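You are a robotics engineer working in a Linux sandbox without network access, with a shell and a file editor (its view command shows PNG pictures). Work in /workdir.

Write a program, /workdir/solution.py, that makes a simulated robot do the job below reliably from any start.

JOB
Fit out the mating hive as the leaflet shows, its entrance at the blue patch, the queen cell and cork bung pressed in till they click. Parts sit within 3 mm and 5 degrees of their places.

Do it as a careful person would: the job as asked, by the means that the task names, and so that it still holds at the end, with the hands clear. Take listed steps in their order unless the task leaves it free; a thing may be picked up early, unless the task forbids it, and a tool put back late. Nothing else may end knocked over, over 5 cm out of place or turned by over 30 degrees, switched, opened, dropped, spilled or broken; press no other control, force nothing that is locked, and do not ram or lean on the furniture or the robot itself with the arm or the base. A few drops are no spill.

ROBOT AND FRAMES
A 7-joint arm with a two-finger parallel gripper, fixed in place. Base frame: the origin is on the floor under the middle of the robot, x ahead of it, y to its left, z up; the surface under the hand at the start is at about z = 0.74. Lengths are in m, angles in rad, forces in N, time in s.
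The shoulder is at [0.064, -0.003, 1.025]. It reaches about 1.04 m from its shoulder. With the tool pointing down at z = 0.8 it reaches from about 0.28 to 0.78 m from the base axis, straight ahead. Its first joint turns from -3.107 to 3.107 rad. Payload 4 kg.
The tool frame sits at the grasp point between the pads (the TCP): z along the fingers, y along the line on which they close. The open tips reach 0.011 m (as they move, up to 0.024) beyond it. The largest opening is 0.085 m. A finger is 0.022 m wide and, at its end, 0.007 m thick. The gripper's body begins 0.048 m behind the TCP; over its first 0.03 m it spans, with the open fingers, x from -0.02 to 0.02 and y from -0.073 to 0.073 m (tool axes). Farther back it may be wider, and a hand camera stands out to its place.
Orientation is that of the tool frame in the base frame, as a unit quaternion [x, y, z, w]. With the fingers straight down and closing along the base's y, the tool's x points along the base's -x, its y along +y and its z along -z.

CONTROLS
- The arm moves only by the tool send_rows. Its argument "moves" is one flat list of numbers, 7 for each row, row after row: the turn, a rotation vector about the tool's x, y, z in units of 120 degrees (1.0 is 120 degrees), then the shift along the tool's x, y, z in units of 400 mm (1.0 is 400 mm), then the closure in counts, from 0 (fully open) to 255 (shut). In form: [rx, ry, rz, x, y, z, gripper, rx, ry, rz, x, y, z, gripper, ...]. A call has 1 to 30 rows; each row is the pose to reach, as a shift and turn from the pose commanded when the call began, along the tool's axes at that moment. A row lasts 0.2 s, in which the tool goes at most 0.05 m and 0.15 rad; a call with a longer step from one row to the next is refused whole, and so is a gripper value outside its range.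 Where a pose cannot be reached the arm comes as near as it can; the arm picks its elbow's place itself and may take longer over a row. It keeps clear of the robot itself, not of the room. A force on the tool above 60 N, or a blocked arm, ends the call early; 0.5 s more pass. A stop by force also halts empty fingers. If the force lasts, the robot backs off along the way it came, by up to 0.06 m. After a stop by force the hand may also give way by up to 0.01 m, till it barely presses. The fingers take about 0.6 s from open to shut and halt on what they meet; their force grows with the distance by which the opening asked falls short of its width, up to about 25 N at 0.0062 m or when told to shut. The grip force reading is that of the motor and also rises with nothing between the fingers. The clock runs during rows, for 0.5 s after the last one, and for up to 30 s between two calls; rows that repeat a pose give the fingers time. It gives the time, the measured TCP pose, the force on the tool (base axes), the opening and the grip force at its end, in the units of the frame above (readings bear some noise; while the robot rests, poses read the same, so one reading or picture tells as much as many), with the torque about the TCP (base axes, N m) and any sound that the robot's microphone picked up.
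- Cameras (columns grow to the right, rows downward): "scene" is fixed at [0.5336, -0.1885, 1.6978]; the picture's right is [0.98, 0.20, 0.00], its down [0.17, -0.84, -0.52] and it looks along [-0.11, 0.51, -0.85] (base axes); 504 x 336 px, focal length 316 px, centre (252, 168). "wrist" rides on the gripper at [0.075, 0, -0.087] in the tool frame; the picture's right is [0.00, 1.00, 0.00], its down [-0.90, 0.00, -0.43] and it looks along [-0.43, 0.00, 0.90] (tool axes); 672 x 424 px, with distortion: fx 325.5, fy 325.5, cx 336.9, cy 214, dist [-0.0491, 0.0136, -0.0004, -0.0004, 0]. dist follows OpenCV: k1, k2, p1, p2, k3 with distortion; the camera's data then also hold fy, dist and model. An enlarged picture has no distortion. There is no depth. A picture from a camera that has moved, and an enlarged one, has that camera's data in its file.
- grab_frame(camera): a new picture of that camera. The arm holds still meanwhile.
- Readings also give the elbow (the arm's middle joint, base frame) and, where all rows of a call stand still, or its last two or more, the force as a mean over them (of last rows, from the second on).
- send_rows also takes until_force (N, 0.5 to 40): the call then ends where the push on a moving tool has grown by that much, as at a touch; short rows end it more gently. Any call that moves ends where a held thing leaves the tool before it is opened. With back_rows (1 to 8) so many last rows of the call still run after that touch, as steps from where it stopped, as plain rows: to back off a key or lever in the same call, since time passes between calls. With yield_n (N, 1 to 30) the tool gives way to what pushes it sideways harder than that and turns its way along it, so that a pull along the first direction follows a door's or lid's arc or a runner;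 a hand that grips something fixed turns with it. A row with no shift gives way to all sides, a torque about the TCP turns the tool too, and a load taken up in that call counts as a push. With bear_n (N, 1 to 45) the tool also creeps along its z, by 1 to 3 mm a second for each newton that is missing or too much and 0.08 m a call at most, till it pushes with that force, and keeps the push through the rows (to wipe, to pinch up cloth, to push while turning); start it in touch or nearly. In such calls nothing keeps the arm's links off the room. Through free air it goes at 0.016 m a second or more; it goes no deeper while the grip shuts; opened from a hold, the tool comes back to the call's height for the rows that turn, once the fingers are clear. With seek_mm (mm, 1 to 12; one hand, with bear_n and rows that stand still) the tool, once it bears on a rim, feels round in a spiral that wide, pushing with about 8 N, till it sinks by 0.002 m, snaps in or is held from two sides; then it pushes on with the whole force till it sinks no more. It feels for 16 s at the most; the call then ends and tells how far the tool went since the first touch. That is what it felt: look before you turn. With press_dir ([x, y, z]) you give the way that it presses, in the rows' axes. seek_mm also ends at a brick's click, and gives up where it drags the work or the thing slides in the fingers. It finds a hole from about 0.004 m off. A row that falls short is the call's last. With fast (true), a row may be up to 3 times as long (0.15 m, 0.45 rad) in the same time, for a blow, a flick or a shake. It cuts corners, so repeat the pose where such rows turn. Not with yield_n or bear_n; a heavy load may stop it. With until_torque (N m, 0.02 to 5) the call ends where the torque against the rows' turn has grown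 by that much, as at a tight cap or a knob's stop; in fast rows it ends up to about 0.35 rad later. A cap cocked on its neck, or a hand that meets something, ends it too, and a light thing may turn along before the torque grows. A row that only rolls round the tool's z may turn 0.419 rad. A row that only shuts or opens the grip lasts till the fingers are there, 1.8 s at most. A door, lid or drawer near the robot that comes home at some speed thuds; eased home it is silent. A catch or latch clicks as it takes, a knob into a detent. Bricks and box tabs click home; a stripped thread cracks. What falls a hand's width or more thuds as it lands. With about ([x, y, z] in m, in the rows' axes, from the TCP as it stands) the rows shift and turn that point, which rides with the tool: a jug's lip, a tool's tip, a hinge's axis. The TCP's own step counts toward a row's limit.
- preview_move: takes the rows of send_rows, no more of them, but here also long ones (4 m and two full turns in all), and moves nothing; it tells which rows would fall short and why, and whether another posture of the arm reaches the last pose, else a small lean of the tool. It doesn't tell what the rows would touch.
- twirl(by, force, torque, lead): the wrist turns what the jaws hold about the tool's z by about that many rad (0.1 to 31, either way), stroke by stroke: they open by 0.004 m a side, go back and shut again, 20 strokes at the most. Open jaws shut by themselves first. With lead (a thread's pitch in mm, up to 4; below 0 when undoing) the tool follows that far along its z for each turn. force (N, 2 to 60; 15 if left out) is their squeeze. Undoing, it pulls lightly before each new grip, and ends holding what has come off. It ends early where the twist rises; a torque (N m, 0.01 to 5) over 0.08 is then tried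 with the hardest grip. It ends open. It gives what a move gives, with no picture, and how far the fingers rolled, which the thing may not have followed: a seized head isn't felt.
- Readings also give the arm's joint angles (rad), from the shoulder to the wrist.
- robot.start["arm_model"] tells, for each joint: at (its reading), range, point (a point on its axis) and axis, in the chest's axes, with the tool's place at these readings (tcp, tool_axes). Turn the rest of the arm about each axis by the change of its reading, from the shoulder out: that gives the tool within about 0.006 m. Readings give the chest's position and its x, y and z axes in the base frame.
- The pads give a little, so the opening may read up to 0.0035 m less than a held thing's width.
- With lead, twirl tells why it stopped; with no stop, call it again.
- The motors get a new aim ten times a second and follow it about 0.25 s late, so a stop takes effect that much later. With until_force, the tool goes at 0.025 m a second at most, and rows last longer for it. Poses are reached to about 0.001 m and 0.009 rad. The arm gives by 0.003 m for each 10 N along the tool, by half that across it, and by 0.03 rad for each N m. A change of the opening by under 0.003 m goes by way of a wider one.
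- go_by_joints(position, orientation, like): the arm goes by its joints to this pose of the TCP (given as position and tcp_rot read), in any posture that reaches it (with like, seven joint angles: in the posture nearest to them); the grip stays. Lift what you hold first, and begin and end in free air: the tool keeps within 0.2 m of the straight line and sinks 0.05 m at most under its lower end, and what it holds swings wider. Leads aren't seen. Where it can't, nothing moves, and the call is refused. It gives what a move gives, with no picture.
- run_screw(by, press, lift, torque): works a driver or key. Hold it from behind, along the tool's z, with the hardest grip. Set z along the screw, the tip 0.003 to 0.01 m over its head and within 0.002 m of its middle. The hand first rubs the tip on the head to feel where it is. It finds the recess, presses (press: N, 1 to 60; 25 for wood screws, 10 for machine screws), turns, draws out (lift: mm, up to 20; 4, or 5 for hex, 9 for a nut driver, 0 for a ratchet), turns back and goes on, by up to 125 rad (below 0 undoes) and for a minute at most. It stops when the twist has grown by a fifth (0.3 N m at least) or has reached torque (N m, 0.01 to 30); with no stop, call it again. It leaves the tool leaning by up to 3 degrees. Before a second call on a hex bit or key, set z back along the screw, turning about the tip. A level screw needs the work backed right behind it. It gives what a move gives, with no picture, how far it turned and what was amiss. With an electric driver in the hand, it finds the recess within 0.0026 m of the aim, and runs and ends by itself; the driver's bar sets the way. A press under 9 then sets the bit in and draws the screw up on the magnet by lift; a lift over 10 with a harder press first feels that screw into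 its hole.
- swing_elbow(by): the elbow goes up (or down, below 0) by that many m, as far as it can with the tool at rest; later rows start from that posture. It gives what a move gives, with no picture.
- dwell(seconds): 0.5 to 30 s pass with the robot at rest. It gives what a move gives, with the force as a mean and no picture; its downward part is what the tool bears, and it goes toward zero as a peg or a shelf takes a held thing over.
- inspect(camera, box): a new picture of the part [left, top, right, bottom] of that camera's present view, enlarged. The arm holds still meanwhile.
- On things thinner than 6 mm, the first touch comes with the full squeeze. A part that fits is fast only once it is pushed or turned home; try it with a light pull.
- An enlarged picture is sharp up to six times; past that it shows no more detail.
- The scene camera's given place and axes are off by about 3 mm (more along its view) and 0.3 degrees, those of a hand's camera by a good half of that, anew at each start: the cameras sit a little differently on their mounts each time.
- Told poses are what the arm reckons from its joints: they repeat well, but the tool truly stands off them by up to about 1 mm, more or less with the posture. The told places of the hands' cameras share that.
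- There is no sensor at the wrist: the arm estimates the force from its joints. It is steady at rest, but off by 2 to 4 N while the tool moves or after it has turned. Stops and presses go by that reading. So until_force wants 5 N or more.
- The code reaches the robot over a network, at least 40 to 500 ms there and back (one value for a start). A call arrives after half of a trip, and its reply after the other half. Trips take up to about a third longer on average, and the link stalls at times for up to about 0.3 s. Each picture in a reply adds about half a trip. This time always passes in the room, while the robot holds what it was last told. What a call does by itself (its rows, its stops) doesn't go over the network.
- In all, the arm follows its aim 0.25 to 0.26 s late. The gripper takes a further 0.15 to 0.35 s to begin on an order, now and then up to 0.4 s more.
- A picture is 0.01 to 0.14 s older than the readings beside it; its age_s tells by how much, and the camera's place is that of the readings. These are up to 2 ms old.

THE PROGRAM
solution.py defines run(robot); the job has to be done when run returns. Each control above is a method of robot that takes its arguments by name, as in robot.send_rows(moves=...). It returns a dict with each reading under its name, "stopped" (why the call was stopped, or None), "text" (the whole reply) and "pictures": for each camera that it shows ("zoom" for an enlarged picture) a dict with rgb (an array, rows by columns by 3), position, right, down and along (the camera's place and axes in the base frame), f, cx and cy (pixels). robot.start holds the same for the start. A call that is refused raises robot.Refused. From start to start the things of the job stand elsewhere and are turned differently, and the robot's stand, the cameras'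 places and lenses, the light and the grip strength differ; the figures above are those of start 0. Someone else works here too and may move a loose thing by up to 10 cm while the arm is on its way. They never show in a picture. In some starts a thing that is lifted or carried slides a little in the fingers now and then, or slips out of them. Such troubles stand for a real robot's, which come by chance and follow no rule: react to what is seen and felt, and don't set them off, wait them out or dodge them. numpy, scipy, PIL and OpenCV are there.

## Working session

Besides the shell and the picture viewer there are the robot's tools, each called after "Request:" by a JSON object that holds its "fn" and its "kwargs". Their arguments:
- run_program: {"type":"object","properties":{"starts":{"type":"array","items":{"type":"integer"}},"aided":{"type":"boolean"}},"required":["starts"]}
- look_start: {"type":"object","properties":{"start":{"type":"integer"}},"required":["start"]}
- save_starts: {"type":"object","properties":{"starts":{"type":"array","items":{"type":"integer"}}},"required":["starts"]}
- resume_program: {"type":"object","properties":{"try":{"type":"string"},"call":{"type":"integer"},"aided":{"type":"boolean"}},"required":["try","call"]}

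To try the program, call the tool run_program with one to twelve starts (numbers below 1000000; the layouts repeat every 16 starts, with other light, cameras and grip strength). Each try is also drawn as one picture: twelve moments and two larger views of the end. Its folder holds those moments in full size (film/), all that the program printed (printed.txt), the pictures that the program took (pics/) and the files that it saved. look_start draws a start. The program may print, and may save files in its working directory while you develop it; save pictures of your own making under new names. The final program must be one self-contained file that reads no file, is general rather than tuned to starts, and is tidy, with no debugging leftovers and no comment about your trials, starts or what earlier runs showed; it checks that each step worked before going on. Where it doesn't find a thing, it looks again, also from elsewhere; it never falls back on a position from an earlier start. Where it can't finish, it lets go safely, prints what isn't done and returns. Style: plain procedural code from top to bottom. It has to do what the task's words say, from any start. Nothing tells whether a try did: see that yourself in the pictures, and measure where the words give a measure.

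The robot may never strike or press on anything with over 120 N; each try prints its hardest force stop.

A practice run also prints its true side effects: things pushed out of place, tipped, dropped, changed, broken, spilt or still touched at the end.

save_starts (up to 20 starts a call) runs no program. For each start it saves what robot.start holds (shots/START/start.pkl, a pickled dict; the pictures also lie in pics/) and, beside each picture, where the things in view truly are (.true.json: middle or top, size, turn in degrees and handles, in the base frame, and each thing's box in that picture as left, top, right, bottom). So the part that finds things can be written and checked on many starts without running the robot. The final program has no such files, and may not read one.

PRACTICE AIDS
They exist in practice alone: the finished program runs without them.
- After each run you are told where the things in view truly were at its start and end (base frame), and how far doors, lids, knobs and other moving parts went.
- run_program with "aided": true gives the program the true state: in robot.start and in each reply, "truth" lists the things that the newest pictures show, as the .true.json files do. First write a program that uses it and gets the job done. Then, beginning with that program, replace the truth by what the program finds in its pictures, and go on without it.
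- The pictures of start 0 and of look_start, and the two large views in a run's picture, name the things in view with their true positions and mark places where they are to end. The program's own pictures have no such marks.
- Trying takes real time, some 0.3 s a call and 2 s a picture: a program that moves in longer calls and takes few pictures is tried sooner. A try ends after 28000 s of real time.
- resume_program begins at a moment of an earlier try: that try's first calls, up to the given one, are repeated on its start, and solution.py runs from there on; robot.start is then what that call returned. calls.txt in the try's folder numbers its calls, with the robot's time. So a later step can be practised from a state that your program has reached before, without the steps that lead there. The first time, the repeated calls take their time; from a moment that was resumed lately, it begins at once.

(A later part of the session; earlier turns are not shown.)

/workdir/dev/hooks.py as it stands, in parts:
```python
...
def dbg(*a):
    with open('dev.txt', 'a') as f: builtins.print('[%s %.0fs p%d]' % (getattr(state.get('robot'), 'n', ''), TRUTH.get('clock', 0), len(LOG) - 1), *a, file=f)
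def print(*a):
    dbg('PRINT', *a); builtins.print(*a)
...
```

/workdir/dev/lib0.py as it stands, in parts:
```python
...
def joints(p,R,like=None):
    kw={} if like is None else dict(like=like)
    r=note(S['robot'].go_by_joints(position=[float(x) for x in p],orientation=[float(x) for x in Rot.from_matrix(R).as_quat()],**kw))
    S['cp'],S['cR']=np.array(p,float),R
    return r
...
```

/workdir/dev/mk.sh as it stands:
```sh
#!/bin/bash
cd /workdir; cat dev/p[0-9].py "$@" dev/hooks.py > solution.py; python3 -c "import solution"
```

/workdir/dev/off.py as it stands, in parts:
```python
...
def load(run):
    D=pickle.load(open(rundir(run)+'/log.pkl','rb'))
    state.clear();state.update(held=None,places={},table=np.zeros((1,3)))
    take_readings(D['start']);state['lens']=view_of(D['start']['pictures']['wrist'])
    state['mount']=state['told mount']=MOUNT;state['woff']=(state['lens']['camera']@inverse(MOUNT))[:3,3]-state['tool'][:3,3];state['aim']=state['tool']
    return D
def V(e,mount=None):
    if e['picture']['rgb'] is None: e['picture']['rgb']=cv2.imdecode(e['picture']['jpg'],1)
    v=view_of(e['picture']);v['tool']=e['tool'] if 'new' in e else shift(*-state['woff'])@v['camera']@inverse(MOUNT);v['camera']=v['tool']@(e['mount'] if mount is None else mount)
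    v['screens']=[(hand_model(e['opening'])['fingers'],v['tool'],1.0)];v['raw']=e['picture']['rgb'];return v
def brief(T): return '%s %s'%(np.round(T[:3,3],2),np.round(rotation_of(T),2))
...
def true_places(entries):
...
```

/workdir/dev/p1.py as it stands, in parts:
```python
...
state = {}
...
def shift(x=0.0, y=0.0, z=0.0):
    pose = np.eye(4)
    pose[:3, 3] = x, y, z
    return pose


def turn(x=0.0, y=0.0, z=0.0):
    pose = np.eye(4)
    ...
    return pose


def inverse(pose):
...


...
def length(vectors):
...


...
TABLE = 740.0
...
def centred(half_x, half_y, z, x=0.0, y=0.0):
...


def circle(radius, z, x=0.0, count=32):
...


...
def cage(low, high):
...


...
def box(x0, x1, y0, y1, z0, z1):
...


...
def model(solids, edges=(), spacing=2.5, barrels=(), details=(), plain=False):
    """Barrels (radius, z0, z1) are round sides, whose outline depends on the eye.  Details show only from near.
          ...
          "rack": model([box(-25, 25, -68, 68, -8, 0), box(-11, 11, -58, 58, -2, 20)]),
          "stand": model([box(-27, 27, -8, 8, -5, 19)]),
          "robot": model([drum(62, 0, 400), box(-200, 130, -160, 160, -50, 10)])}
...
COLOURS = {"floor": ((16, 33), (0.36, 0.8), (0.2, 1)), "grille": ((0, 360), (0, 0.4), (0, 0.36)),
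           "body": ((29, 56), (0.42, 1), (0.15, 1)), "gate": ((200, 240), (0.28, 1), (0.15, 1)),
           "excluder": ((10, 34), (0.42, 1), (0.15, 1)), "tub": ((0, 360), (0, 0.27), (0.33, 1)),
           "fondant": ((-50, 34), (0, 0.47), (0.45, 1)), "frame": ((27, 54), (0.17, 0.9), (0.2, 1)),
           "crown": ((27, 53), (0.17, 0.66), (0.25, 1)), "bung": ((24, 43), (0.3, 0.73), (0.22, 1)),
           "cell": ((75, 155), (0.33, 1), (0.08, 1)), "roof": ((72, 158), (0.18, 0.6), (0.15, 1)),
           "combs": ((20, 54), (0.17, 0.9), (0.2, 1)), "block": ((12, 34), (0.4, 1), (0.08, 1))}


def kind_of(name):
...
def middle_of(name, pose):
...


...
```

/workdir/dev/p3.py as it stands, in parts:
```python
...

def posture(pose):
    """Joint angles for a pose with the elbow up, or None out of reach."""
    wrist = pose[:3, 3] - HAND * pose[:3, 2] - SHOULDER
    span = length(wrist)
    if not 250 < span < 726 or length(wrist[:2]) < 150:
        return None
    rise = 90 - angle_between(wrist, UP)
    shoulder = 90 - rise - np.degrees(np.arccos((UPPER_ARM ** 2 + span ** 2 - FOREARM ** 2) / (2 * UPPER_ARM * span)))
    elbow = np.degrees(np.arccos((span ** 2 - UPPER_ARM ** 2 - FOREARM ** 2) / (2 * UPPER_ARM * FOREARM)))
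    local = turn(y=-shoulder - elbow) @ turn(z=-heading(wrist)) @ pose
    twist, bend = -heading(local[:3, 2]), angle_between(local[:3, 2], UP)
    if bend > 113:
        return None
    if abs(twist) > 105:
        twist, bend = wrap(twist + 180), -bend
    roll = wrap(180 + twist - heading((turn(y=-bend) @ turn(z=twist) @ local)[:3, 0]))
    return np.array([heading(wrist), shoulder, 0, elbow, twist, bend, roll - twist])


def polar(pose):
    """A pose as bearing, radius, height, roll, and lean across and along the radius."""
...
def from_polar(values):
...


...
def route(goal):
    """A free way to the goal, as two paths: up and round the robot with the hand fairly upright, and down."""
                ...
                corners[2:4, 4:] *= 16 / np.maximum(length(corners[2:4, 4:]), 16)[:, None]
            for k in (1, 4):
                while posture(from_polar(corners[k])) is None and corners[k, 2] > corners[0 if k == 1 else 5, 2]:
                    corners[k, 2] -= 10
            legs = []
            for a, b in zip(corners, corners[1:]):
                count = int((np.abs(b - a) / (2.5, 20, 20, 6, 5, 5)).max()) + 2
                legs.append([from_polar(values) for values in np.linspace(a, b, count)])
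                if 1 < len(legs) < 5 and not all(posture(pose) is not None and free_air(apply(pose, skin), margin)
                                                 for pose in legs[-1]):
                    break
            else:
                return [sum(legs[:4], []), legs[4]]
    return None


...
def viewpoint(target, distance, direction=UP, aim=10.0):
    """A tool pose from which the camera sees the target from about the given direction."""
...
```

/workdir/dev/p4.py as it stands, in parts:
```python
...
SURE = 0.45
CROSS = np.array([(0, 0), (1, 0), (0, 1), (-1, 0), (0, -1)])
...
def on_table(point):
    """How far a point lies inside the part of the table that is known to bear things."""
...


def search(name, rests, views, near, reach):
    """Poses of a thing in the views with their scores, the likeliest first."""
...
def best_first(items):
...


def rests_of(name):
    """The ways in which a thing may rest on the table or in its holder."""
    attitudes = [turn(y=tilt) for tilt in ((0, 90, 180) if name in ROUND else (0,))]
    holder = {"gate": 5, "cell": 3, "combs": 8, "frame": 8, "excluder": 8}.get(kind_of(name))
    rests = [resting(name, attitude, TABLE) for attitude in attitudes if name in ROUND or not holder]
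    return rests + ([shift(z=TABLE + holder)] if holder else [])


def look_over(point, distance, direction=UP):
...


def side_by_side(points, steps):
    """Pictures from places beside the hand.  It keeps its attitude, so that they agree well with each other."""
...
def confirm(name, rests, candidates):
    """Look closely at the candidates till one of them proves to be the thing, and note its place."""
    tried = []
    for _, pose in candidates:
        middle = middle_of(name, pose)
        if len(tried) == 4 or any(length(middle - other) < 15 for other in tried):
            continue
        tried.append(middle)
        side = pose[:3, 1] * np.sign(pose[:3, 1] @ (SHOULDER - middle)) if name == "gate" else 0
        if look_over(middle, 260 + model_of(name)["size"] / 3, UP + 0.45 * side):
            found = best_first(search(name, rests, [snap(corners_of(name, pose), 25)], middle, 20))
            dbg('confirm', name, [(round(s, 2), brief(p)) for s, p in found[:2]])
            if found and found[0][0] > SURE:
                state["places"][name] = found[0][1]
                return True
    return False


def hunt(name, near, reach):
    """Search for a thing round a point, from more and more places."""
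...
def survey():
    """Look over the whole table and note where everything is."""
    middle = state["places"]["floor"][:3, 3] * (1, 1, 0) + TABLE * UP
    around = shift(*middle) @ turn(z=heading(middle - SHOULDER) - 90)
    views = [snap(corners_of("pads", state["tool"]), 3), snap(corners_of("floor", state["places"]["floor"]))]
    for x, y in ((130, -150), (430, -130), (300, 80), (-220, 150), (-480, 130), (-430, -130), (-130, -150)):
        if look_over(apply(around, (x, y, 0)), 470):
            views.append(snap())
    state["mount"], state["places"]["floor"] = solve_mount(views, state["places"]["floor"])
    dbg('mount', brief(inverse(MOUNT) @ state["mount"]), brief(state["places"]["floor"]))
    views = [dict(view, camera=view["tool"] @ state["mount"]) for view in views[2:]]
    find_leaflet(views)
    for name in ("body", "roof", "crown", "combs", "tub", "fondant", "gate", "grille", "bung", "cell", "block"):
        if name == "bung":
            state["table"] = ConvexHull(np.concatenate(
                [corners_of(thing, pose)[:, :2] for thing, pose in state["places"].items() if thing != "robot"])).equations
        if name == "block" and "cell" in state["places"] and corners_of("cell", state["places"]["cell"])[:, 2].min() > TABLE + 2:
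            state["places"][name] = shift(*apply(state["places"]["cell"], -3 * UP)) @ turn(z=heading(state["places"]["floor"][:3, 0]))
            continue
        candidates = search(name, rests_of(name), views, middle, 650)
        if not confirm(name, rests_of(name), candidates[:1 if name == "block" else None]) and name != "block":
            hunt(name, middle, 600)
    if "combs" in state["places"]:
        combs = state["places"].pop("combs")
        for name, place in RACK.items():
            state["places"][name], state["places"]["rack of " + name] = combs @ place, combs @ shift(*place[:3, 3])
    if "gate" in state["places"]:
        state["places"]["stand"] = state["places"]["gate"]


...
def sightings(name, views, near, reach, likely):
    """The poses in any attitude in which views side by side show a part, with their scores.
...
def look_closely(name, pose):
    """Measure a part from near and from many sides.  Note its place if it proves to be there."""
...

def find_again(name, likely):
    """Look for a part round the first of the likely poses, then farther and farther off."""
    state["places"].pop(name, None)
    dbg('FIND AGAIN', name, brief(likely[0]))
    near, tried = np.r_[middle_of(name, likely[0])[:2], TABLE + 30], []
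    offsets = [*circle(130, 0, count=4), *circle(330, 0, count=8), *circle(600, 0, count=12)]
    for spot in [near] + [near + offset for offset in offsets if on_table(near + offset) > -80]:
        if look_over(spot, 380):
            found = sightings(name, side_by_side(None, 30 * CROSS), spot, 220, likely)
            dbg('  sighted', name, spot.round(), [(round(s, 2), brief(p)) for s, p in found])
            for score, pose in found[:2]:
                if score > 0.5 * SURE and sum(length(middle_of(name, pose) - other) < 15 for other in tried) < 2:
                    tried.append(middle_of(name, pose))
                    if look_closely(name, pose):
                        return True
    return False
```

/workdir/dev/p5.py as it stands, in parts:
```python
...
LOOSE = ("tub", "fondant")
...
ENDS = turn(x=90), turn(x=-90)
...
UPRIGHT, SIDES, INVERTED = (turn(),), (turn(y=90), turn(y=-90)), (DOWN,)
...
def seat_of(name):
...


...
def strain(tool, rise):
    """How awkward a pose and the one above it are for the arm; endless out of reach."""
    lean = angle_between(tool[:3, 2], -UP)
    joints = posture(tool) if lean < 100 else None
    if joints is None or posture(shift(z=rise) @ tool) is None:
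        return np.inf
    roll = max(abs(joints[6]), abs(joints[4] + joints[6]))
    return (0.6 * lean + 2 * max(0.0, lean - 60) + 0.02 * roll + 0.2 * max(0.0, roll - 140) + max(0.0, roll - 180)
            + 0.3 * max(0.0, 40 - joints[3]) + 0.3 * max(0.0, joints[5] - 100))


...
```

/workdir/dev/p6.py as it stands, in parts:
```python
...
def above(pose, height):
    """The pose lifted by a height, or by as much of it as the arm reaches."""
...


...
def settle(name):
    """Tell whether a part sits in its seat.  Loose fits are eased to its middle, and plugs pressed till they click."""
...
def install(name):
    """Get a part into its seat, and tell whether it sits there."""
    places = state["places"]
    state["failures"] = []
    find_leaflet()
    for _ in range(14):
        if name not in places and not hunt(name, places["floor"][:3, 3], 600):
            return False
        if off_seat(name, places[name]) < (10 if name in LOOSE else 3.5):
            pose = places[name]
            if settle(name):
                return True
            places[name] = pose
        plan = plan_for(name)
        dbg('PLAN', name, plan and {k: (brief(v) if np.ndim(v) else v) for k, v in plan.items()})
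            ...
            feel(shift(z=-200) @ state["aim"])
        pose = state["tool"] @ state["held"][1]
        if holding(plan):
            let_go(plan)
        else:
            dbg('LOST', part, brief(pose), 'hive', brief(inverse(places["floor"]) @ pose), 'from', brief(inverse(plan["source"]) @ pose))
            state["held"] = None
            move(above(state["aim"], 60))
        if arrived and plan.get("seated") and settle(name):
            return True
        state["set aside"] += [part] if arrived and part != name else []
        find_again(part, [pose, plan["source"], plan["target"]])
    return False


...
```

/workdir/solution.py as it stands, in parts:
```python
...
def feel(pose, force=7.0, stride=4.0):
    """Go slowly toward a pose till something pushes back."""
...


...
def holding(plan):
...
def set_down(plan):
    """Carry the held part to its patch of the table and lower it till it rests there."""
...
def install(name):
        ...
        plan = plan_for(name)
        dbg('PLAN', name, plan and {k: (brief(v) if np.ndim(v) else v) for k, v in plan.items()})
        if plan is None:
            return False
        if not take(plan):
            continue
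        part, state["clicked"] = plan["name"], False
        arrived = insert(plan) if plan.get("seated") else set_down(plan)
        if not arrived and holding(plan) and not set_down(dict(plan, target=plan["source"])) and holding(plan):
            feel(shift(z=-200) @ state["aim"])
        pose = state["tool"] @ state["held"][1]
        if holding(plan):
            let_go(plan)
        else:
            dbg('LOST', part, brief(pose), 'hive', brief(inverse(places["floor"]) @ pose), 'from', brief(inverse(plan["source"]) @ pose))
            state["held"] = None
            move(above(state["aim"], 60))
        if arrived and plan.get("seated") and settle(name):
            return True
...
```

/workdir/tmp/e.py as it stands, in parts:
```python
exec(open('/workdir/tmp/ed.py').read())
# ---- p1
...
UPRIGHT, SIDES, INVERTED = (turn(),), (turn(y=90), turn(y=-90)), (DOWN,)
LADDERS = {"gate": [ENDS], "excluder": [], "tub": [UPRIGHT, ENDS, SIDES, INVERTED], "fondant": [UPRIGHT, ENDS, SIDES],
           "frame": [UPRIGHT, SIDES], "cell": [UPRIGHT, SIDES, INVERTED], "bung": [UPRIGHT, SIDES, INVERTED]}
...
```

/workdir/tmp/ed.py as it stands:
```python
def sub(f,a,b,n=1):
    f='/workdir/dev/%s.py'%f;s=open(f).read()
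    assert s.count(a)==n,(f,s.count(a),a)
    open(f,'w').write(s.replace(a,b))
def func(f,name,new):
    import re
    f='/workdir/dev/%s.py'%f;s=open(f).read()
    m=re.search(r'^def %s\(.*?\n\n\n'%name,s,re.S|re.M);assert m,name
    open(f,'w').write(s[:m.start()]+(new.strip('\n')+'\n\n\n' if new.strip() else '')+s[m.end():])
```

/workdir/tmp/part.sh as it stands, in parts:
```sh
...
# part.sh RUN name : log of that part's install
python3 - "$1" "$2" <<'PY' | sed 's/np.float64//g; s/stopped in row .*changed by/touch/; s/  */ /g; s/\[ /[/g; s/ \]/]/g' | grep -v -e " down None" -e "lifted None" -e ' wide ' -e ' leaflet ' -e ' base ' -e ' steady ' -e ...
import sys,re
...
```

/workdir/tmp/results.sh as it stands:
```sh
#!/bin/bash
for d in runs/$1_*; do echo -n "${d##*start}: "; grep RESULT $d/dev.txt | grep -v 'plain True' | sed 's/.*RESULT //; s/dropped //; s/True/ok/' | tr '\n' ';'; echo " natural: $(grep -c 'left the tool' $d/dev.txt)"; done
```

```bash
cd /workdir && export OMP_NUM_THREADS=1 OPENBLAS_NUM_THREADS=1 && N=30 python3 tmp/why.py 024_start99 -1 tub | grep -v w50 | head -12; sed -n '/PLAN frame 2/,/RESULT frame 2/p' runs/024_start98/dev.txt | grep -E "PLAN|UNWIND|REFUSED|>>" | sed "s/.*'target'/target/" | cut -c1-150; tmp/part.sh 024_start104 gate | head -24; tmp/part.sh 024_start104 excluder | head; python3 tmp/show.py 024_start99 169r,174r 2
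```

```text
[ 263.45 -162.02    5.28] [-88.89  51.92  78.01]
{'seat': 2, 0: 18, 1: 10, 2: 8, 3: 18}
target: '[503.1  95.2 787.5] [  0.03   0.07 -89.99]', 'opening': 27, 'room': 4.5, 'height': 0, 'seated': True}
[557 952s p107]    >> send_rows ['heard: thud']
target: '[554.5 362.4 749. ] [ 90.73 -52.38  90.73]', 'opening': 24, 'room': 6.0, 'height': 0}
target: '[480.  242.5 740. ] [  0.   0. -20.]', 'opening': 24, 'room': 6.0, 'height': 0}
[698 1230s p141]    >> swing_elbow ['out of reach, approached as far as the arm can: row 1']
target: '[480.  242.5 740. ] [  0.   0. -20.]', 'opening': 24, 'room': 6.0, 'height': 0}
target: '[656.7 217.2 740. ] [ 0.  0. 80.]', 'opening': 24, 'room': 6.0, 'height': 0}
[764 1376s p157]    >> swing_elbow ['out of reach, approached as far as the arm can: row 1']
[213 447s p47] PLAN gate {pose: [-0. 14.5 55.1] [118.7 118.7 -16.6], width: 44, cost: (30.3), name: gate, opening: 58, room: 6.0, height: 0, seated: True}
[221 464s p49] seen gate [-0.4 -1.3 0.5] [0.04 0.01 -0.07] 0.83 joints [0. 28. 2. 120. -0. 48. 2.]
[225 472s p49] shut 44.1 41.8 [0.3 0.5 -0.5] [0.02 -0.08 -0.07] [0.6 1. 0.1]
[227 477s p49] >> send_rows ['heard: thud']
[227 477s p49] INDUCED gate 4
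[228 479s p49] LOST gate [336 -4 904] [4 0 -77] hive [-16 -219 134] [2 3 12] from [-1 9 159] [2 3 12]
[229 481s p49] FIND AGAIN gate [336 -4 904] [4 0 -77]
[242 498s p53] sighted gate [335 -6 770] [((0.8), [307 4 750] [67 -83 -79]), ((0.8), [306 5 743] [61 -79 -79]), ((0.53), [317 2 743] [62 -79 -79])]
[266 543s p60] closely gate 7 [((0.61), [307 4 748] [67 -85 -76]), ((0.37), [292 38 745] [89 -15 -7]), ((0.26), [303 5 744] [-0 -0 77])]
[266 543s p60] PLAN gate {pose: [0. 21.9 3.7] [58.1 58.1 -75.7], width: 44, cost: (15.3), name: gate, opening: 58, room: 6.0, height: 0}
[276 573s p62] seen gate [-1.3 -0.2 -0.7] [-0.51 0.18 -0.23] 0.7 joints [7. 28. 12. 137. -21. 24. 10.]
[280 580s p62] shut 44.1 41.6 [0.3 0.4 -0.4] [0.18 -0.12 0.13] [1.4 -1.6 1.]
[285 593s p63] in hand gate [-0.1 -0.1 0.1] [-0.16 -0.08 -0.38] 0.69 5
[287 598s p63] set down [-0.2 0.2 -0.9] [0.1 0.02 -0.1] [1.3 1.8 0.8]
[291 605s p63] FIND AGAIN gate [537 432 743] [88 15 15]
[307 628s p68] sighted gate [547 408 770] [((0.78), [537 429 742] [89 15 15]), ((0.51), [526 395 741] [-74 50 -56]), ((0.27), [524 394 742] [-4 -1 -69])]
[336 678s p77] closely gate 9 [((0.58), [537 431 743] [89 15 15]), ((0.37), [572 412 743] [77 -54 -55]), ((0.25), [554 385 744] [-0 -0 20])]
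[336 678s p77] PLAN gate {pose: [0. 19.8 42.] [69.2 69.2 -69.2], width: 44, cost: (2.7), name: gate, opening: 58, room: 6.0, height: 0}
[344 704s p79] seen gate [0.5 0.1 -0.7] [0.07 -0.09 -0.03] 0.66 joints [33. 59. -12. 62. 12. 60. 65.]
[348 711s p79] shut 44.1 41.5 [-0.1 -0.2 -0.5] [0.05 -0.05 -0.14] [1.4 0.1 -1.1]
[353 720s p80] in hand gate [-0.2 -0.5 -0.7] [-0.02 0.13 -0.04] 0.6 33
[355 726s p80] set down [0.4 0.3 -0.1] [0.04 0.15 -0.21] [0.6 1.9 2.7]
[359 733s p80] FIND AGAIN gate [579 296 743] [90 0 0]
[375 755s p85] sighted gate [579 271 770] [((0.82), [577 294 743] [90 0 0]), ((0.51), [605 265 737] [-65 -63 72]), ((0.39), [580 240 745] [-4 -3 -0])]
[1158 2212s p279] PLAN excluder {pose: [-0. 0. 98.5] [127.2 127.2 0.], width: 4, cost: (2.9), name: excluder, opening: 18, room: 6.0, height: 0, seated: True}
[1165 2238s p281] seen excluder [1.4 -0.7 0.4] [-0.02 -0.33 0.08] 0.7 joints [-43. 58. -1. 43. -1. 81. 42.]
[1169 2245s p281] shut 4.1000000000000005 37.9 [1.4 0.2 0.2] [0.03 -0.08 0.1] [0. -0.8 -3.]
[1171 2250s p281] INDUCED excluder 2
[1172 2252s p281] LOST excluder [554 -421 901] [2 2 -89] hive [401 -1 131] [0 2 0] from [-5 -0 154] [0 -0 0]
[1173 2253s p281] FIND AGAIN excluder [554 -421 901] [2 2 -89]
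[1189 2275s p286] sighted excluder [554 -424 770] [((0.86), [538 -538 746] [-56 -74 -60]), ((0.72), [535 -525 745] [-55 -72 -61]), ((0.52), [573 -474 745] [122 19 -120])]
[1219 2332s p295] closely excluder 9 [((0.57), [538 -538 743] [-56 -72 -61]), ((0.41), [535 -525 744] [-76 58 80]), ((0.26), [486 -500 747] [-7 90 14])]
[1219 2332s p295] PLAN excluder None
[1219 2332s p295] RESULT excluder dropped False
```

View /workdir/tmp/a.png

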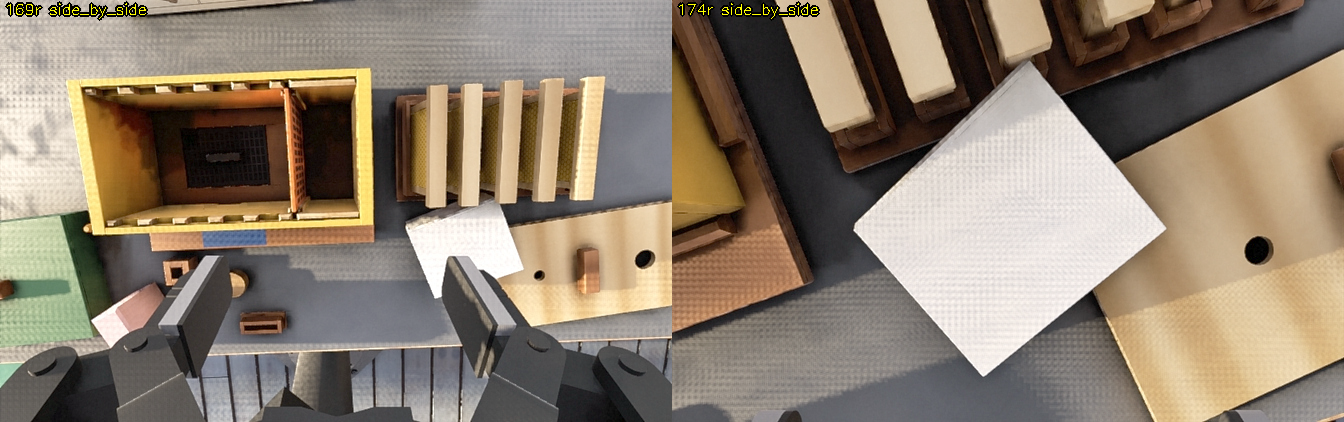

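```bash
cd /workdir && for f in runs/0*/dev.txt; do grep -q "left the tool" $f && grep -A4 "left the tool" $f | sed 's/np.float64//g' | grep -E "left the tool|LOST|INDUCED" | sed "s/^/$(echo $f | sed 's/runs.//; s/.dev.txt//; s/_start/ /') /; s/  */ /g; s/\.[0-9]*//g; s/\(LOST [a-z]*\).*hive/\1 hive/" | cut -c1-130; done; sed -n '/PLAN gate/,/RESULT gate/p' runs/024_start104/dev.txt | grep PLAN | sed "s/.*'source'/source/" | cut -c1-150 | head -5
```

```text
012 27 [291 484s p54] >> send_rows ['stopped in row 14: the held thing left the tool; the commanded pose is now the measured one']
014 32 [144 268s p34] >> send_rows ['stopped in row 14: the held thing left the tool; the commanded pose is now the measured one']
014 32 [569 1018s p95] >> send_rows ['heard: thud', 'stopped in row 15: the held thing left the tool; the commanded pose is now th
014 32 [569 1018s p95] LOST roof hive [-186 -44 137] [ -1 -0 179] from [-194 -126 168] [-0 0 -0]
018 73 [154 266s p31] >> send_rows ['stopped in row 8: the held thing left the tool; the commanded pose is now the measured one']
018 73 [154 266s p31] lifted stopped in row 8: the held thing left the tool; the commanded pose is now the measured one 0 [ 0 -0 0
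018 73 [270 438s p58] >> send_rows ['stopped in row 8: the held thing left the tool; the commanded pose is now the measured one']
018 73 [270 438s p58] lifted stopped in row 8: the held thing left the tool; the commanded pose is now the measured one 0 [ 0 -0 1
021 80 [238 400s p49] >> send_rows ['stopped in row 6: the held thing left the tool; the commanded pose is now the measured one']
021 83 [90 151s p23] >> send_rows ['stopped in row 8: the held thing left the tool; the commanded pose is now the measured one']
023 86 [123 208s p26] >> send_rows ['stopped in row 3: the held thing left the tool; the commanded pose is now the measured one']
023 86 [123 208s p26] LOST body hive [ 8 1 34 ] [ 0 -0 -1] from [300 -44 63] [ 0 -0 -4]
023 95 [578 878s p90] >> send_rows ['heard: thud', 'stopped in row 18: the held thing left the tool; the commanded pose is now the
023 95 [578 878s p90] LOST cell hive [251 -76 156] [ 2 61 17] from [-174 -20 -181] [-48 -22 22]
023 95 [601 916s p94] >> send_rows ['heard: thud', 'stopped in row 17: the held thing left the tool; the commanded pose is now the
023 95 [601 916s p94] LOST cell hive [202 -22 150] [-57 31 93] from [-168 170 174] [ 4 -32 -10 ]
024 100 [455 820s p106] >> send_rows ['heard: thud', 'stopped in row 30: the held thing left the tool; the commanded pose is now t
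024 100 [455 820s p106] LOST gate hive [-36 -87 131] [-8 0 0 ] from [ 38 -158 -133] [ 45 99 -85]
024 100 [586 1047s p139] >> send_rows ['heard: thud', 'stopped in row 17: the held thing left the tool; the commanded pose is now 
024 100 [586 1047s p139] LOST gate hive [-166 -135 77] [89 3 3] from [-16 104 43] [ -0 -81 -0]
024 100 [1184 1980s p264] >> send_rows ['stopped in row 18: the held thing left the tool; the commanded pose is now the measured o
024 100 [1184 1980s p264] LOST frame hive [ 9 -12 118] [-0 0 0] from [-305 -11 140] [-0 -0 0]
024 96 [423 724s p92] >> send_rows ['stopped in row 8: the held thing left the tool; the commanded pose is now the measured one']
024 96 [423 724s p92] lifted stopped in row 8: the held thing left the tool; the commanded pose is now the measured one 0 [0 0 0]
024 96 [423 724s p92] LOST tub hive [ 145 -189 -2] [-0 -0 2] from [-0 0 27] [-0 -0 -0]
024 96 [634 1058s p129] >> send_rows ['stopped in row 8: the held thing left the tool; the commanded pose is now the measured one'
024 96 [634 1058s p129] lifted stopped in row 8: the held thing left the tool; the commanded pose is now the measured one 0 [-0 -0
024 96 [634 1058s p129] LOST frame hive [273 -0 12] [ 0 0 -0] from [-0 0 34] [ 0 0 -0]
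024 96 [921 1490s p186] >> send_rows ['stopped in row 9: the held thing left the tool; the commanded pose is now the measured one'
024 96 [921 1490s p186] LOST crown hive [ 276 -124 119] [-0 0 2] from [-58 63 149] [-0 0 0 ]
source: '[325.9  -5.1 745.1] [ -0.14   0.13 -89.76]', 'target': '[483.8  14.8 769.8] [ 0.1  -0.05 90.07]', 'opening': 58, 'room': 6.0, 'height': 0, 's
source: '[307.2   4.4 748.2] [ 67.23 -85.65 -76.74]', 'target': '[537.5 432.6 743. ] [89.   15.69 15.69]', 'opening': 58, 'room': 6.0, 'height': 0}
source: '[537.6 431.4 743.2] [89.08 15.74 15.74]', 'target': '[578.9 296.1 743. ] [90.  0.  0.]', 'opening': 58, 'room': 6.0, 'height': 0}
source: '[577.6 295.3 742.9] [90.02  0.33  0.18]', 'target': '[669.8 278.6 743. ] [90.  0.  0.]', 'opening': 58, 'room': 6.0, 'height': 0}
source: '[669.7 278.4 742.9] [90.02  0.07  0.13]', 'target': '[556.7 284.6 743. ] [90.  0.  0.]', 'opening': 58, 'room': 6.0, 'height': 0}
```

```bash
cd /workdir && W=150 tmp/part.sh 024_start102 tub | grep -v sighted | head -24; W=150 tmp/part.sh 024_start102 tub | awk '{print $4}' | sort | uniq -c; grep -h SEATED runs/024_*/dev.txt | python3 -c "
import sys,re,collections,numpy as np
D=collections.defaultdict(list)
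for l in sys.stdin:
    m=re.search(r'SEATED (\w+).*?\[(.*?)\] \[(.*?)\] \[(.*?)\] \((.*?),',l);D[m[1]].append([float(x) for g in m.groups()[1:] for x in g.split()])
np.set_printoptions(suppress=True,precision=2,linewidth=200)
for k,v in D.items():
    v=np.array(v);print(k,len(v),'max',abs(v[:,:6]).max(0),'score',np.sort(v[:,6])[:4],np.median(v[:,6]),'colour',np.sort(v[:,7])[:3])
"; grep -h closely runs/024_*/dev.txt | sed 's/np.float64//g' | python3 -c "
import sys,re,collections
D=collections.defaultdict(list)
for l in sys.stdin:
    m=re.search(r'closely (\w+).*?\(\((.*?)\)',l)
    if m: D[m[1]].append(round(100*float(m[2])))
for k,v in D.items(): print(k,sorted(v)[-30:])
"
```

```text
[226 393s p42] PLAN tub {pose: [-0. 0. 99.9] [127.2 127.2 0.], width: 50, cost: (63.2), name: tub, opening: 64, room: 6.0, height: 21, seated: True}
[234 409s p44] seen tub [-6.2 -29.5 0.] [-0.16 0.1 -0.43] 0.57 joints [52. 28. 14. 108. -9. 45. 12.]
[235 412s p44] FIND AGAIN tub [366 282 739] [-0 0 -44]
[276 474s p57] closely tub 8 [((0.6), [341 266 740] [-0 0 -45]), ((0.4), [352 276 832] [165 -69 0]), ((0.22), [309 234 778] [-83 35 -35])]
[276 474s p57] PLAN tub {pose: [-0. 0. 99.9] [127.2 127.2 0.], width: 50, cost: (63.2), name: tub, opening: 64, room: 6.0, height: 21, seated: True}
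[284 504s p59] seen tub [0.1 0. -0.3] [-0.09 0.01 -0.06] 0.7 joints [58. 25. 20. 113. -12. 43. 14.]
[288 510s p59] shut 50.0 29.9 [0.2 0.2 -0.] [-0.06 -0.03 -0.47] [-0.9 -0.9 -0.5]
[290 516s p59] INDUCED tub 9
[291 517s p59] LOST tub [457 430 887] [-0 -0 -44] hive [98 -26 118] [0 -0 -0] from [-35 197 147] [0 -0 0]
[292 519s p59] >> send_rows ['heard: thud']
[292 519s p59] FIND AGAIN tub [457 430 887] [-0 -0 -44]
[338 592s p73] closely tub 9 [((0.31), [304 290 832] [-166 -68 -0]), ((0.2), [346 324 765] [101 41 -100]), ((0.21), [360 277 765] [-96 46 97])]
[367 637s p82] closely tub 9 [((0.24), [308 278 744] [-0 -6 -133]), ((0.23), [306 283 740] [0 -0 -134]), ((0.3), [332 315 765] [100 41 -100])]
[410 720s p95] closely tub 8 [((0.2), [707 446 761] [98 39 -101]), ((0.21), [713 436 765] [98 40 -101]), ((0.19), [689 465 764] [99 41 -102])]
[452 808s p108] closely tub 8 [((0.29), [711 436 763] [96 39 -103]), ((0.27), [697 452 759] [96 39 -103]), ((0.27), [721 429 758] [96 38 -102])]
[478 850s p116] closely tub 8 [((0.29), [713 435 763] [96 38 -103]), ((0.27), [691 459 759] [96 40 -104]), ((0.25), [725 423 763] [97 39 -102])]
[520 927s p129] closely tub 8 [((0.32), [70 327 766] [-101 -42 -100]), ((0.28), [138 314 765] [-105 44 98]), ((0.25), [62 319 765] [-35 84 34])]
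[548 973s p137] >> send_rows ["out of reach, approached as far as the arm can: row 3 (row 3: the arm would meet the robot's body; short by 0.008 m and
[550 974s p138] closely tub 9 [((0.28), [137 316 791] [-83 -35 34]), ((0.28), [126 401 791] [84 -34 -35]), ((0.3), [108 344 833] [68 164 -1])]
[597 1067s p152] closely tub 9 [((0.32), [427 66 796] [40 -106 -93]), ((0.27), [318 163 790] [86 31 38]), ((0.25), [314 153 795] [85 36 34])]
[626 1112s p161] closely tub 9 [((0.26), [365 123 739] [-1 -0 -134]), ((0.28), [375 118 792] [85 35 35]), ((0.24), [357 164 783] [0 102 -75])]
[659 1171s p171] closely tub 7 [((0.25), [748 405 757] [93 37 -105]), ((0.26), [731 416 772] [104 43 -98]), ((0.22), [742 412 762] [95 39 -104])]
[678 1200s p177] closely tub 6 [((0.13), [596 560 739] [0 -0 50]), ((0.13), [620 541 743] [-0 -0 -132]), ((0.16), [591 561 829] [-69 161 -0])]
[705 1254s p185] closely tub 5 [((0.26), [499 654 741] [-2 4 46]), ((0.19), [499 655 745] [-5 -1 46]), ((0.19), [505 659 828] [69 -160 0])]
     12 >>
      8 FIND
      1 INDUCED
      1 LOST
     14 PLAN
     50 REFUSED
      1 RESULT
     11 UNWIND
    149 closely
     21 confirm
     11 seen
      6 shut
     85 sighted
grille 12 max [1.   0.8  0.7  0.45 0.44 1.05] score [0.54 0.57 0.57 0.64] 0.645 colour [0.97 0.99 0.99]
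body 12 max [0.8  1.2  1.   0.28 0.34 0.28] score [0.47 0.5  0.55 0.56] 0.64 colour [0.73 0.78 0.83]
gate 16 max [ 3.6  11.    1.    4.1   0.74  0.56] score [0.47 0.5  0.54 0.55] 0.645 colour [0.85 0.87 0.92]
excluder 10 max [1.4  1.3  1.4  0.45 0.6  0.34] score [0.41 0.43 0.48 0.51] 0.575 colour [0.69 0.7  0.75]
tub 24 max [1.7  1.1  0.6  0.47 0.4  1.46] score [0.64 0.66 0.66 0.67] 0.735 colour [0.28 0.32 0.36]
fondant 15 max [5.6 2.8 0.  0.  0.  1.6] score [0.79 0.79 0.8  0.82] 0.83 colour [0.77 0.8  0.82]
frame 36 max [1.6  1.3  1.7  0.73 0.99 0.51] score [0.53 0.53 0.54 0.54] 0.61 colour [0.39 0.69 0.7 ]
crown 7 max [1.   1.3  0.7  0.2  0.14 0.42] score [0.78 0.79 0.81 0.82] 0.82 colour [0.72 0.86 0.88]
cell 8 max [0.4  1.2  1.   0.11 0.12 0.  ] score [0.68 0.72 0.73 0.73] 0.73 colour [0.94 0.95 0.96]
bung 7 max [0.4  0.6  0.5  0.14 0.1  0.  ] score [0.7  0.72 0.75 0.78] 0.78 colour [0.98 0.99 1.  ]
roof 7 max [1.3  1.1  1.1  0.35 0.41 0.58] score [0.59 0.61 0.63 0.65] 0.65 colour [0.86 0.86 0.86]
gate [54, 54, 55, 55, 56, 56, 57, 58, 58, 58, 58, 59, 60, 60, 60, 60, 61, 62, 62, 64, 64, 71, 72, 73, 74, 74, 81, 81, 82, 88]
bung [70, 71, 71, 74, 75, 76, 80, 84]
frame [47, 53, 54, 54, 59, 62, 62, 63, 64, 65, 66, 66, 71, 72, 75, 77]
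cell [67, 72, 74, 78]
excluder [51, 57, 60]
tub [35, 35, 35, 35, 35, 35, 35, 36, 36, 36, 36, 37, 38, 38, 39, 40, 40, 40, 42, 42, 49, 50, 56, 60, 66, 67, 72, 76, 78, 79]
grille [59, 68]
fondant [47, 65, 76, 78]
crown [67, 79, 90]
roof [80, 80]
body [58]Traceback (most recent call last):
  File "<stdin>", line 8, in <module>
BrokenPipeError: [Errno 32] Broken pipe
```

```bash
cd /workdir && export OMP_NUM_THREADS=1 OPENBLAS_NUM_THREADS=1 && sed -n '686,692p;762,775p' runs/024_start98/calls.txt | cut -c1-150; python3 - <<'EOF'
exec(open('/workdir/dev/off.py').read())
D=load('024_start98');L=D['log']
e=L[158];state.update(places=dict(e['places']),held=None,opening=20,closure=0)
state['places']['frame 2']=shift(657,217,740)@turn(z=80)
t=shift(z=-20)@e['tool'];print('tool',polar(t),posture(t));t=t@shift(z=-28);print(posture(t));t=above(t,35);print(polar(t),posture(t))
state['aim']=t;state['joints']=np.radians(posture(e['tool']))
g=viewpoint(np.array([657,217,770.]),380);print(polar(g),route(g) is not None)
a=polar(t)
for z in (850,950,1050,1150):
    print(z,[posture(from_polar((a[0],a[1],z,a[3],a[4]*k,a[5]*k))) is not None for k in np.linspace(1,.15,10)])
e=L[141];state.update(places=dict(e['places']),held=e['held'],opening=10,closure=255,aim=shift(z=15)@e['tool'],joints=np.radians([48,42,27,104,-37,27,-147]))
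g=shift(480,242.5,760)@turn(z=-20)@inverse(e['held'][1]);print(polar(state['aim']),polar(g),posture(g),route(g) is not None);a=polar(g)
for z in (850,950,1050,1150):
    print(z,[posture(from_polar((a[0],a[1],z,a[3],a[4]*k,a[5]*k))) is not None for k in np.linspace(1,.15,10)])
EOF
```

```text
686 1205.6 s send_rows
687 1207.8 s send_rows
688 1212.1 s send_rows
689 1213.2 s dwell
690 1213.3 s inspect
691 1216.5 s send_rows
692 1218.9 s send_rows
762 1372.7 s send_rows
763 1374.5 s send_rows
764 1376.3 s swing_elbow
765 1377.4 s dwell
766 1377.5 s inspect
767 1381.1 s send_rows
768 1383.5 s send_rows
769 1384.3 s send_rows
770 1385.7 s send_rows
771 1387.5 s send_rows
772 1388.3 s send_rows
773 1410.8 s grab_frame
774 1431.5 s grab_frame
775 1450.7 s grab_frame
tool [ 25.29 582.73 814.9   -1.35 -89.77   1.84] [ 53.    91.52   0.    37.44  70.7  111.92 -42.97]
None
[ 28.03 583.97 815.    -4.1  -89.58   6.14] None
[  19.98  586.19 1046.12   -0.     -0.    -15.5 ] False
850 [False, True, True, True, True, True, True, True, True, True]
950 [False, True, True, True, True, True, True, True, True, True]
1050 [False, False, True, True, True, True, True, True, True, True]
1150 [False, False, False, False, False, False, False, False, False, False]
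[  29.21  540.77  803.   -178.71   -1.6   -14.98] [  25.97  421.51  835.   -120.97  -46.31  -77.17] [ 71.54  82.15   0.   135.95 100.67  98.26  52.68] False
850 [True, True, False, False, False, True, True, True, True, True]
950 [False, False, False, False, True, True, True, True, True, True]
1050 [False, False, True, True, True, True, True, True, True, True]
1150 [True, True, True, True, True, True, True, True, True, True]
```

```bash
cd /workdir && export OMP_NUM_THREADS=1 OPENBLAS_NUM_THREADS=1 && python3 - <<'EOF'
exec(open('/workdir/tmp/ed.py').read())
sub('p1','''          "stand": model(''','''          "gatehead": model([box(-22, 22, -3, 3, 19, 52)], cage(centred(22, 3, 20), centred(22, 3, 51.3))[4:], 1.0),
          "stand": model(''')
sub('p1','''(0.4, 1), (0.08, 1))}
''','''(0.4, 1), (0.08, 1))}
COLOURS["gatehead"] = COLOURS["gate"]
''')
sub('p4','holder = {"gate": 5, ','holder = {"gate": 5, "gatehead": 5, ')
sub('p4','if name == "gate" else 0','if name == "gatehead" else 0')
sub('p4','"fondant", "gate", "grille"','"fondant", "gatehead", "grille"')
sub('p4','''    if "gate" in state["places"]:
        state["places"]["stand"] = state["places"]["gate"]''','''    if "gatehead" in state["places"]:
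        state["places"]["stand"] = state["places"]["gate"] = state["places"].pop("gatehead")''')
func('p4','find_again','''
def find_again(name, likely):
    """Look for a part round the first of the likely poses, then farther and farther off."""
    state["places"].pop(name, None)
    dbg('FIND AGAIN', name, brief(likely[0]))
    near, candidates, tried = np.r_[middle_of(name, likely[0])[:2], TABLE + 30], [], []
    around = [spot for spot in near + np.r_[circle(130, 0, count=4), circle(340, 0, count=8)] if on_table(spot) > -60]
    for spot in [near, *around]:
        if not look_over(spot, 380):
            continue
        found = sightings(name, side_by_side(None, 30 * CROSS), spot, 220, likely)
        dbg('  sighted', name, spot.round(), [(round(s, 2), brief(p)) for s, p in found])
        candidates = best_first(candidates + [
            (score - 0.05 * rank - 0.15 * sum(length(middle_of(name, pose) - other) < 15 for other in tried), pose)
            for rank, (score, pose) in enumerate(found)])
        if candidates and candidates[0][0] > 0.6 * SURE:
            tried.append(middle_of(name, candidates[0][1]))
            if look_closely(name, candidates.pop(0)[1]):
                return True
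    return False
''')
sub('p4','''    if found and found[0][0] > SURE:
        state["places"][name] = found[0][1]
    return name in''','''    if found and found[0][0] > SURE + 0.08 * (name in LOOSE):
        state["places"][name] = found[0][1]
    return name in''')
sub('p5','"gate": [ENDS]','"gate": [UPRIGHT, ENDS]')
sub('p3','''def posture(pose):
    """Joint angles for a pose with the elbow up, or None out of reach."""''','''def posture(pose, reserve=7):
    """Joint angles for a pose with the elbow up, or None if it leaves the arm less than that reserve of bend."""''')
sub('p3','if not 250 < span < 726','if not 243 + reserve < span < 726')
sub('p3','if bend > 113:','if bend > 120 - reserve:')
sub('p3','not all(posture(pose) is not None and free_air','not all(posture(pose, 2) is not None and free_air')
sub('p5','''    roll = max(abs(joints[6])''','''    if lean > 60 and any(posture(shift(z=height) @ from_polar(polar(tool) * (1, 1, 1, 1, share, share)) @ shift(z=-30)) is None
                         for height in (0, 120) for share in (1, 0.8, 0.6, 0.4)):
        return np.inf
    roll = max(abs(joints[6])''')
sub('p6','''        if name not in places and not hunt(name, places["floor"][:3, 3], 600):''','''        if name not in places and not find_again(name, [seat_of(name)]):''')
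sub('p6','''        if arrived and plan.get("seated") and settle(name):''','''        if plan.get("seated") and (arrived or name == "fondant") and settle(name):''')
sub('p6','''        find_again(part, [pose, plan["source"], plan["target"]])
''','''        if not find_again(part, [pose, plan["source"], plan["target"]]):
            return False
''')
exec(open('/workdir/dev/off.py').read())
for r in sorted(glob.glob('runs/024_*')):
    D=load(r);L=D['log'];o=[]
    for e in L[:30]:
        if e['by']=='confirm' and e['fits'] and e['fits'][0]['name']=='gate':
            state['places']=e['places'];v=V(e);m=middle_of('gate',e['fits'][0]['pose'])
            o.append('%.2f/%.2f'%tuple(search(n,rests_of(n),[v],m,20)[0][0] for n in('gate','gatehead')))
    S=[e for e in L if e['by']=='survey'][2:];e=L[25];vs=[V(s,e['mount']) for s in S];state['places']={k:p for k,p in e['places'].items() if k not in('gate','stand','bung','cell','grille','block')}
    tc=true_places(S)['gate'][:3,3]
    print(r,o[:3],[(round(float(s),2),round(length(p[:3,3]-tc))) for s,p in search('gatehead',rests_of('gatehead'),vs,state['places']['floor'][:3,3],650)])
EOF
```

```text
runs/024_start100 ['0.69/0.89'] [(0.57, 2), (0.43, 6), (0.38, 10), (0.17, 143), (0.17, 142)]
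runs/024_start101 ['0.45/0.78', '0.35/0.45', '0.43/0.74'] [(0.54, 1), (0.38, 7), (0.38, 9), (0.19, 137), (0.2, 136)]
runs/024_start102 ['0.64/0.85'] [(0.58, 1), (0.46, 8), (0.4, 8), (0.38, 15), (0.15, 140)]
runs/024_start103 ['0.65/0.89'] [(0.5, 0), (0.39, 11), (0.38, 11), (0.34, 19)]
runs/024_start104 ['0.68/0.90'] [(0.61, 1), (0.59, 2), (0.45, 9), (0.38, 20), (0.28, 138)]
runs/024_start105 ['0.67/0.91'] [(0.65, 1), (0.48, 8), (0.31, 10), (0.21, 139), (0.19, 143)]
runs/024_start106 ['0.67/0.88'] [(0.47, 1), (0.44, 10), (0.31, 10), (0.23, 138), (0.23, 136)]
runs/024_start107 ['0.84/0.96'] [(0.59, 1), (0.33, 10), (0.31, 524), (0.26, 522), (0.17, 12)]
runs/024_start96 ['0.76/0.78'] [(0.49, 1), (0.36, 9), (0.26, 10), (0.13, 138)]
runs/024_start97 ['0.70/0.90'] [(0.63, 0), (0.6, 1), (0.47, 14), (0.37, 12), (0.2, 138)]
runs/024_start98 ['0.60/0.90'] [(0.65, 0), (0.48, 6), (0.49, 6), (0.24, 137), (0.23, 138)]
runs/024_start99 ['0.71/0.91'] [(0.62, 1), (0.47, 9), (0.42, 11), (0.12, 146), (0.11, 144)]
```

```bash
cd /workdir && python3 - <<'EOF'
exec(open('/workdir/tmp/ed.py').read())
sub('p6','''        if not arrived and holding(plan) and not set_down(dict(plan, target=plan["source"])) and holding(plan):
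            feel(shift(z=-200) @ state["aim"])
''','''        if not arrived and holding(plan):
            state["failures"].append(plan["target"] @ plan["pose"])
            if not set_down(dict(plan, target=plan["source"])) and holding(plan):
                feel(shift(z=-200) @ state["aim"])
''')
EOF
cat > dev/final.sh <<'EOF'
#!/bin/bash
# tidy build without hooks
cd /workdir; cat dev/p[0-9].py | grep -v '^\s*dbg(' | python3 -c "import sys;print(sys.stdin.read().rstrip())" > solution.py; python3 -m py_compile solution.py && wc -l solution.py; grep -n 'brief\|dbg' solution.py
EOF
chmod +x dev/final.sh; dev/final.sh; dev/mk.sh
```

```text
1810 solution.py
```

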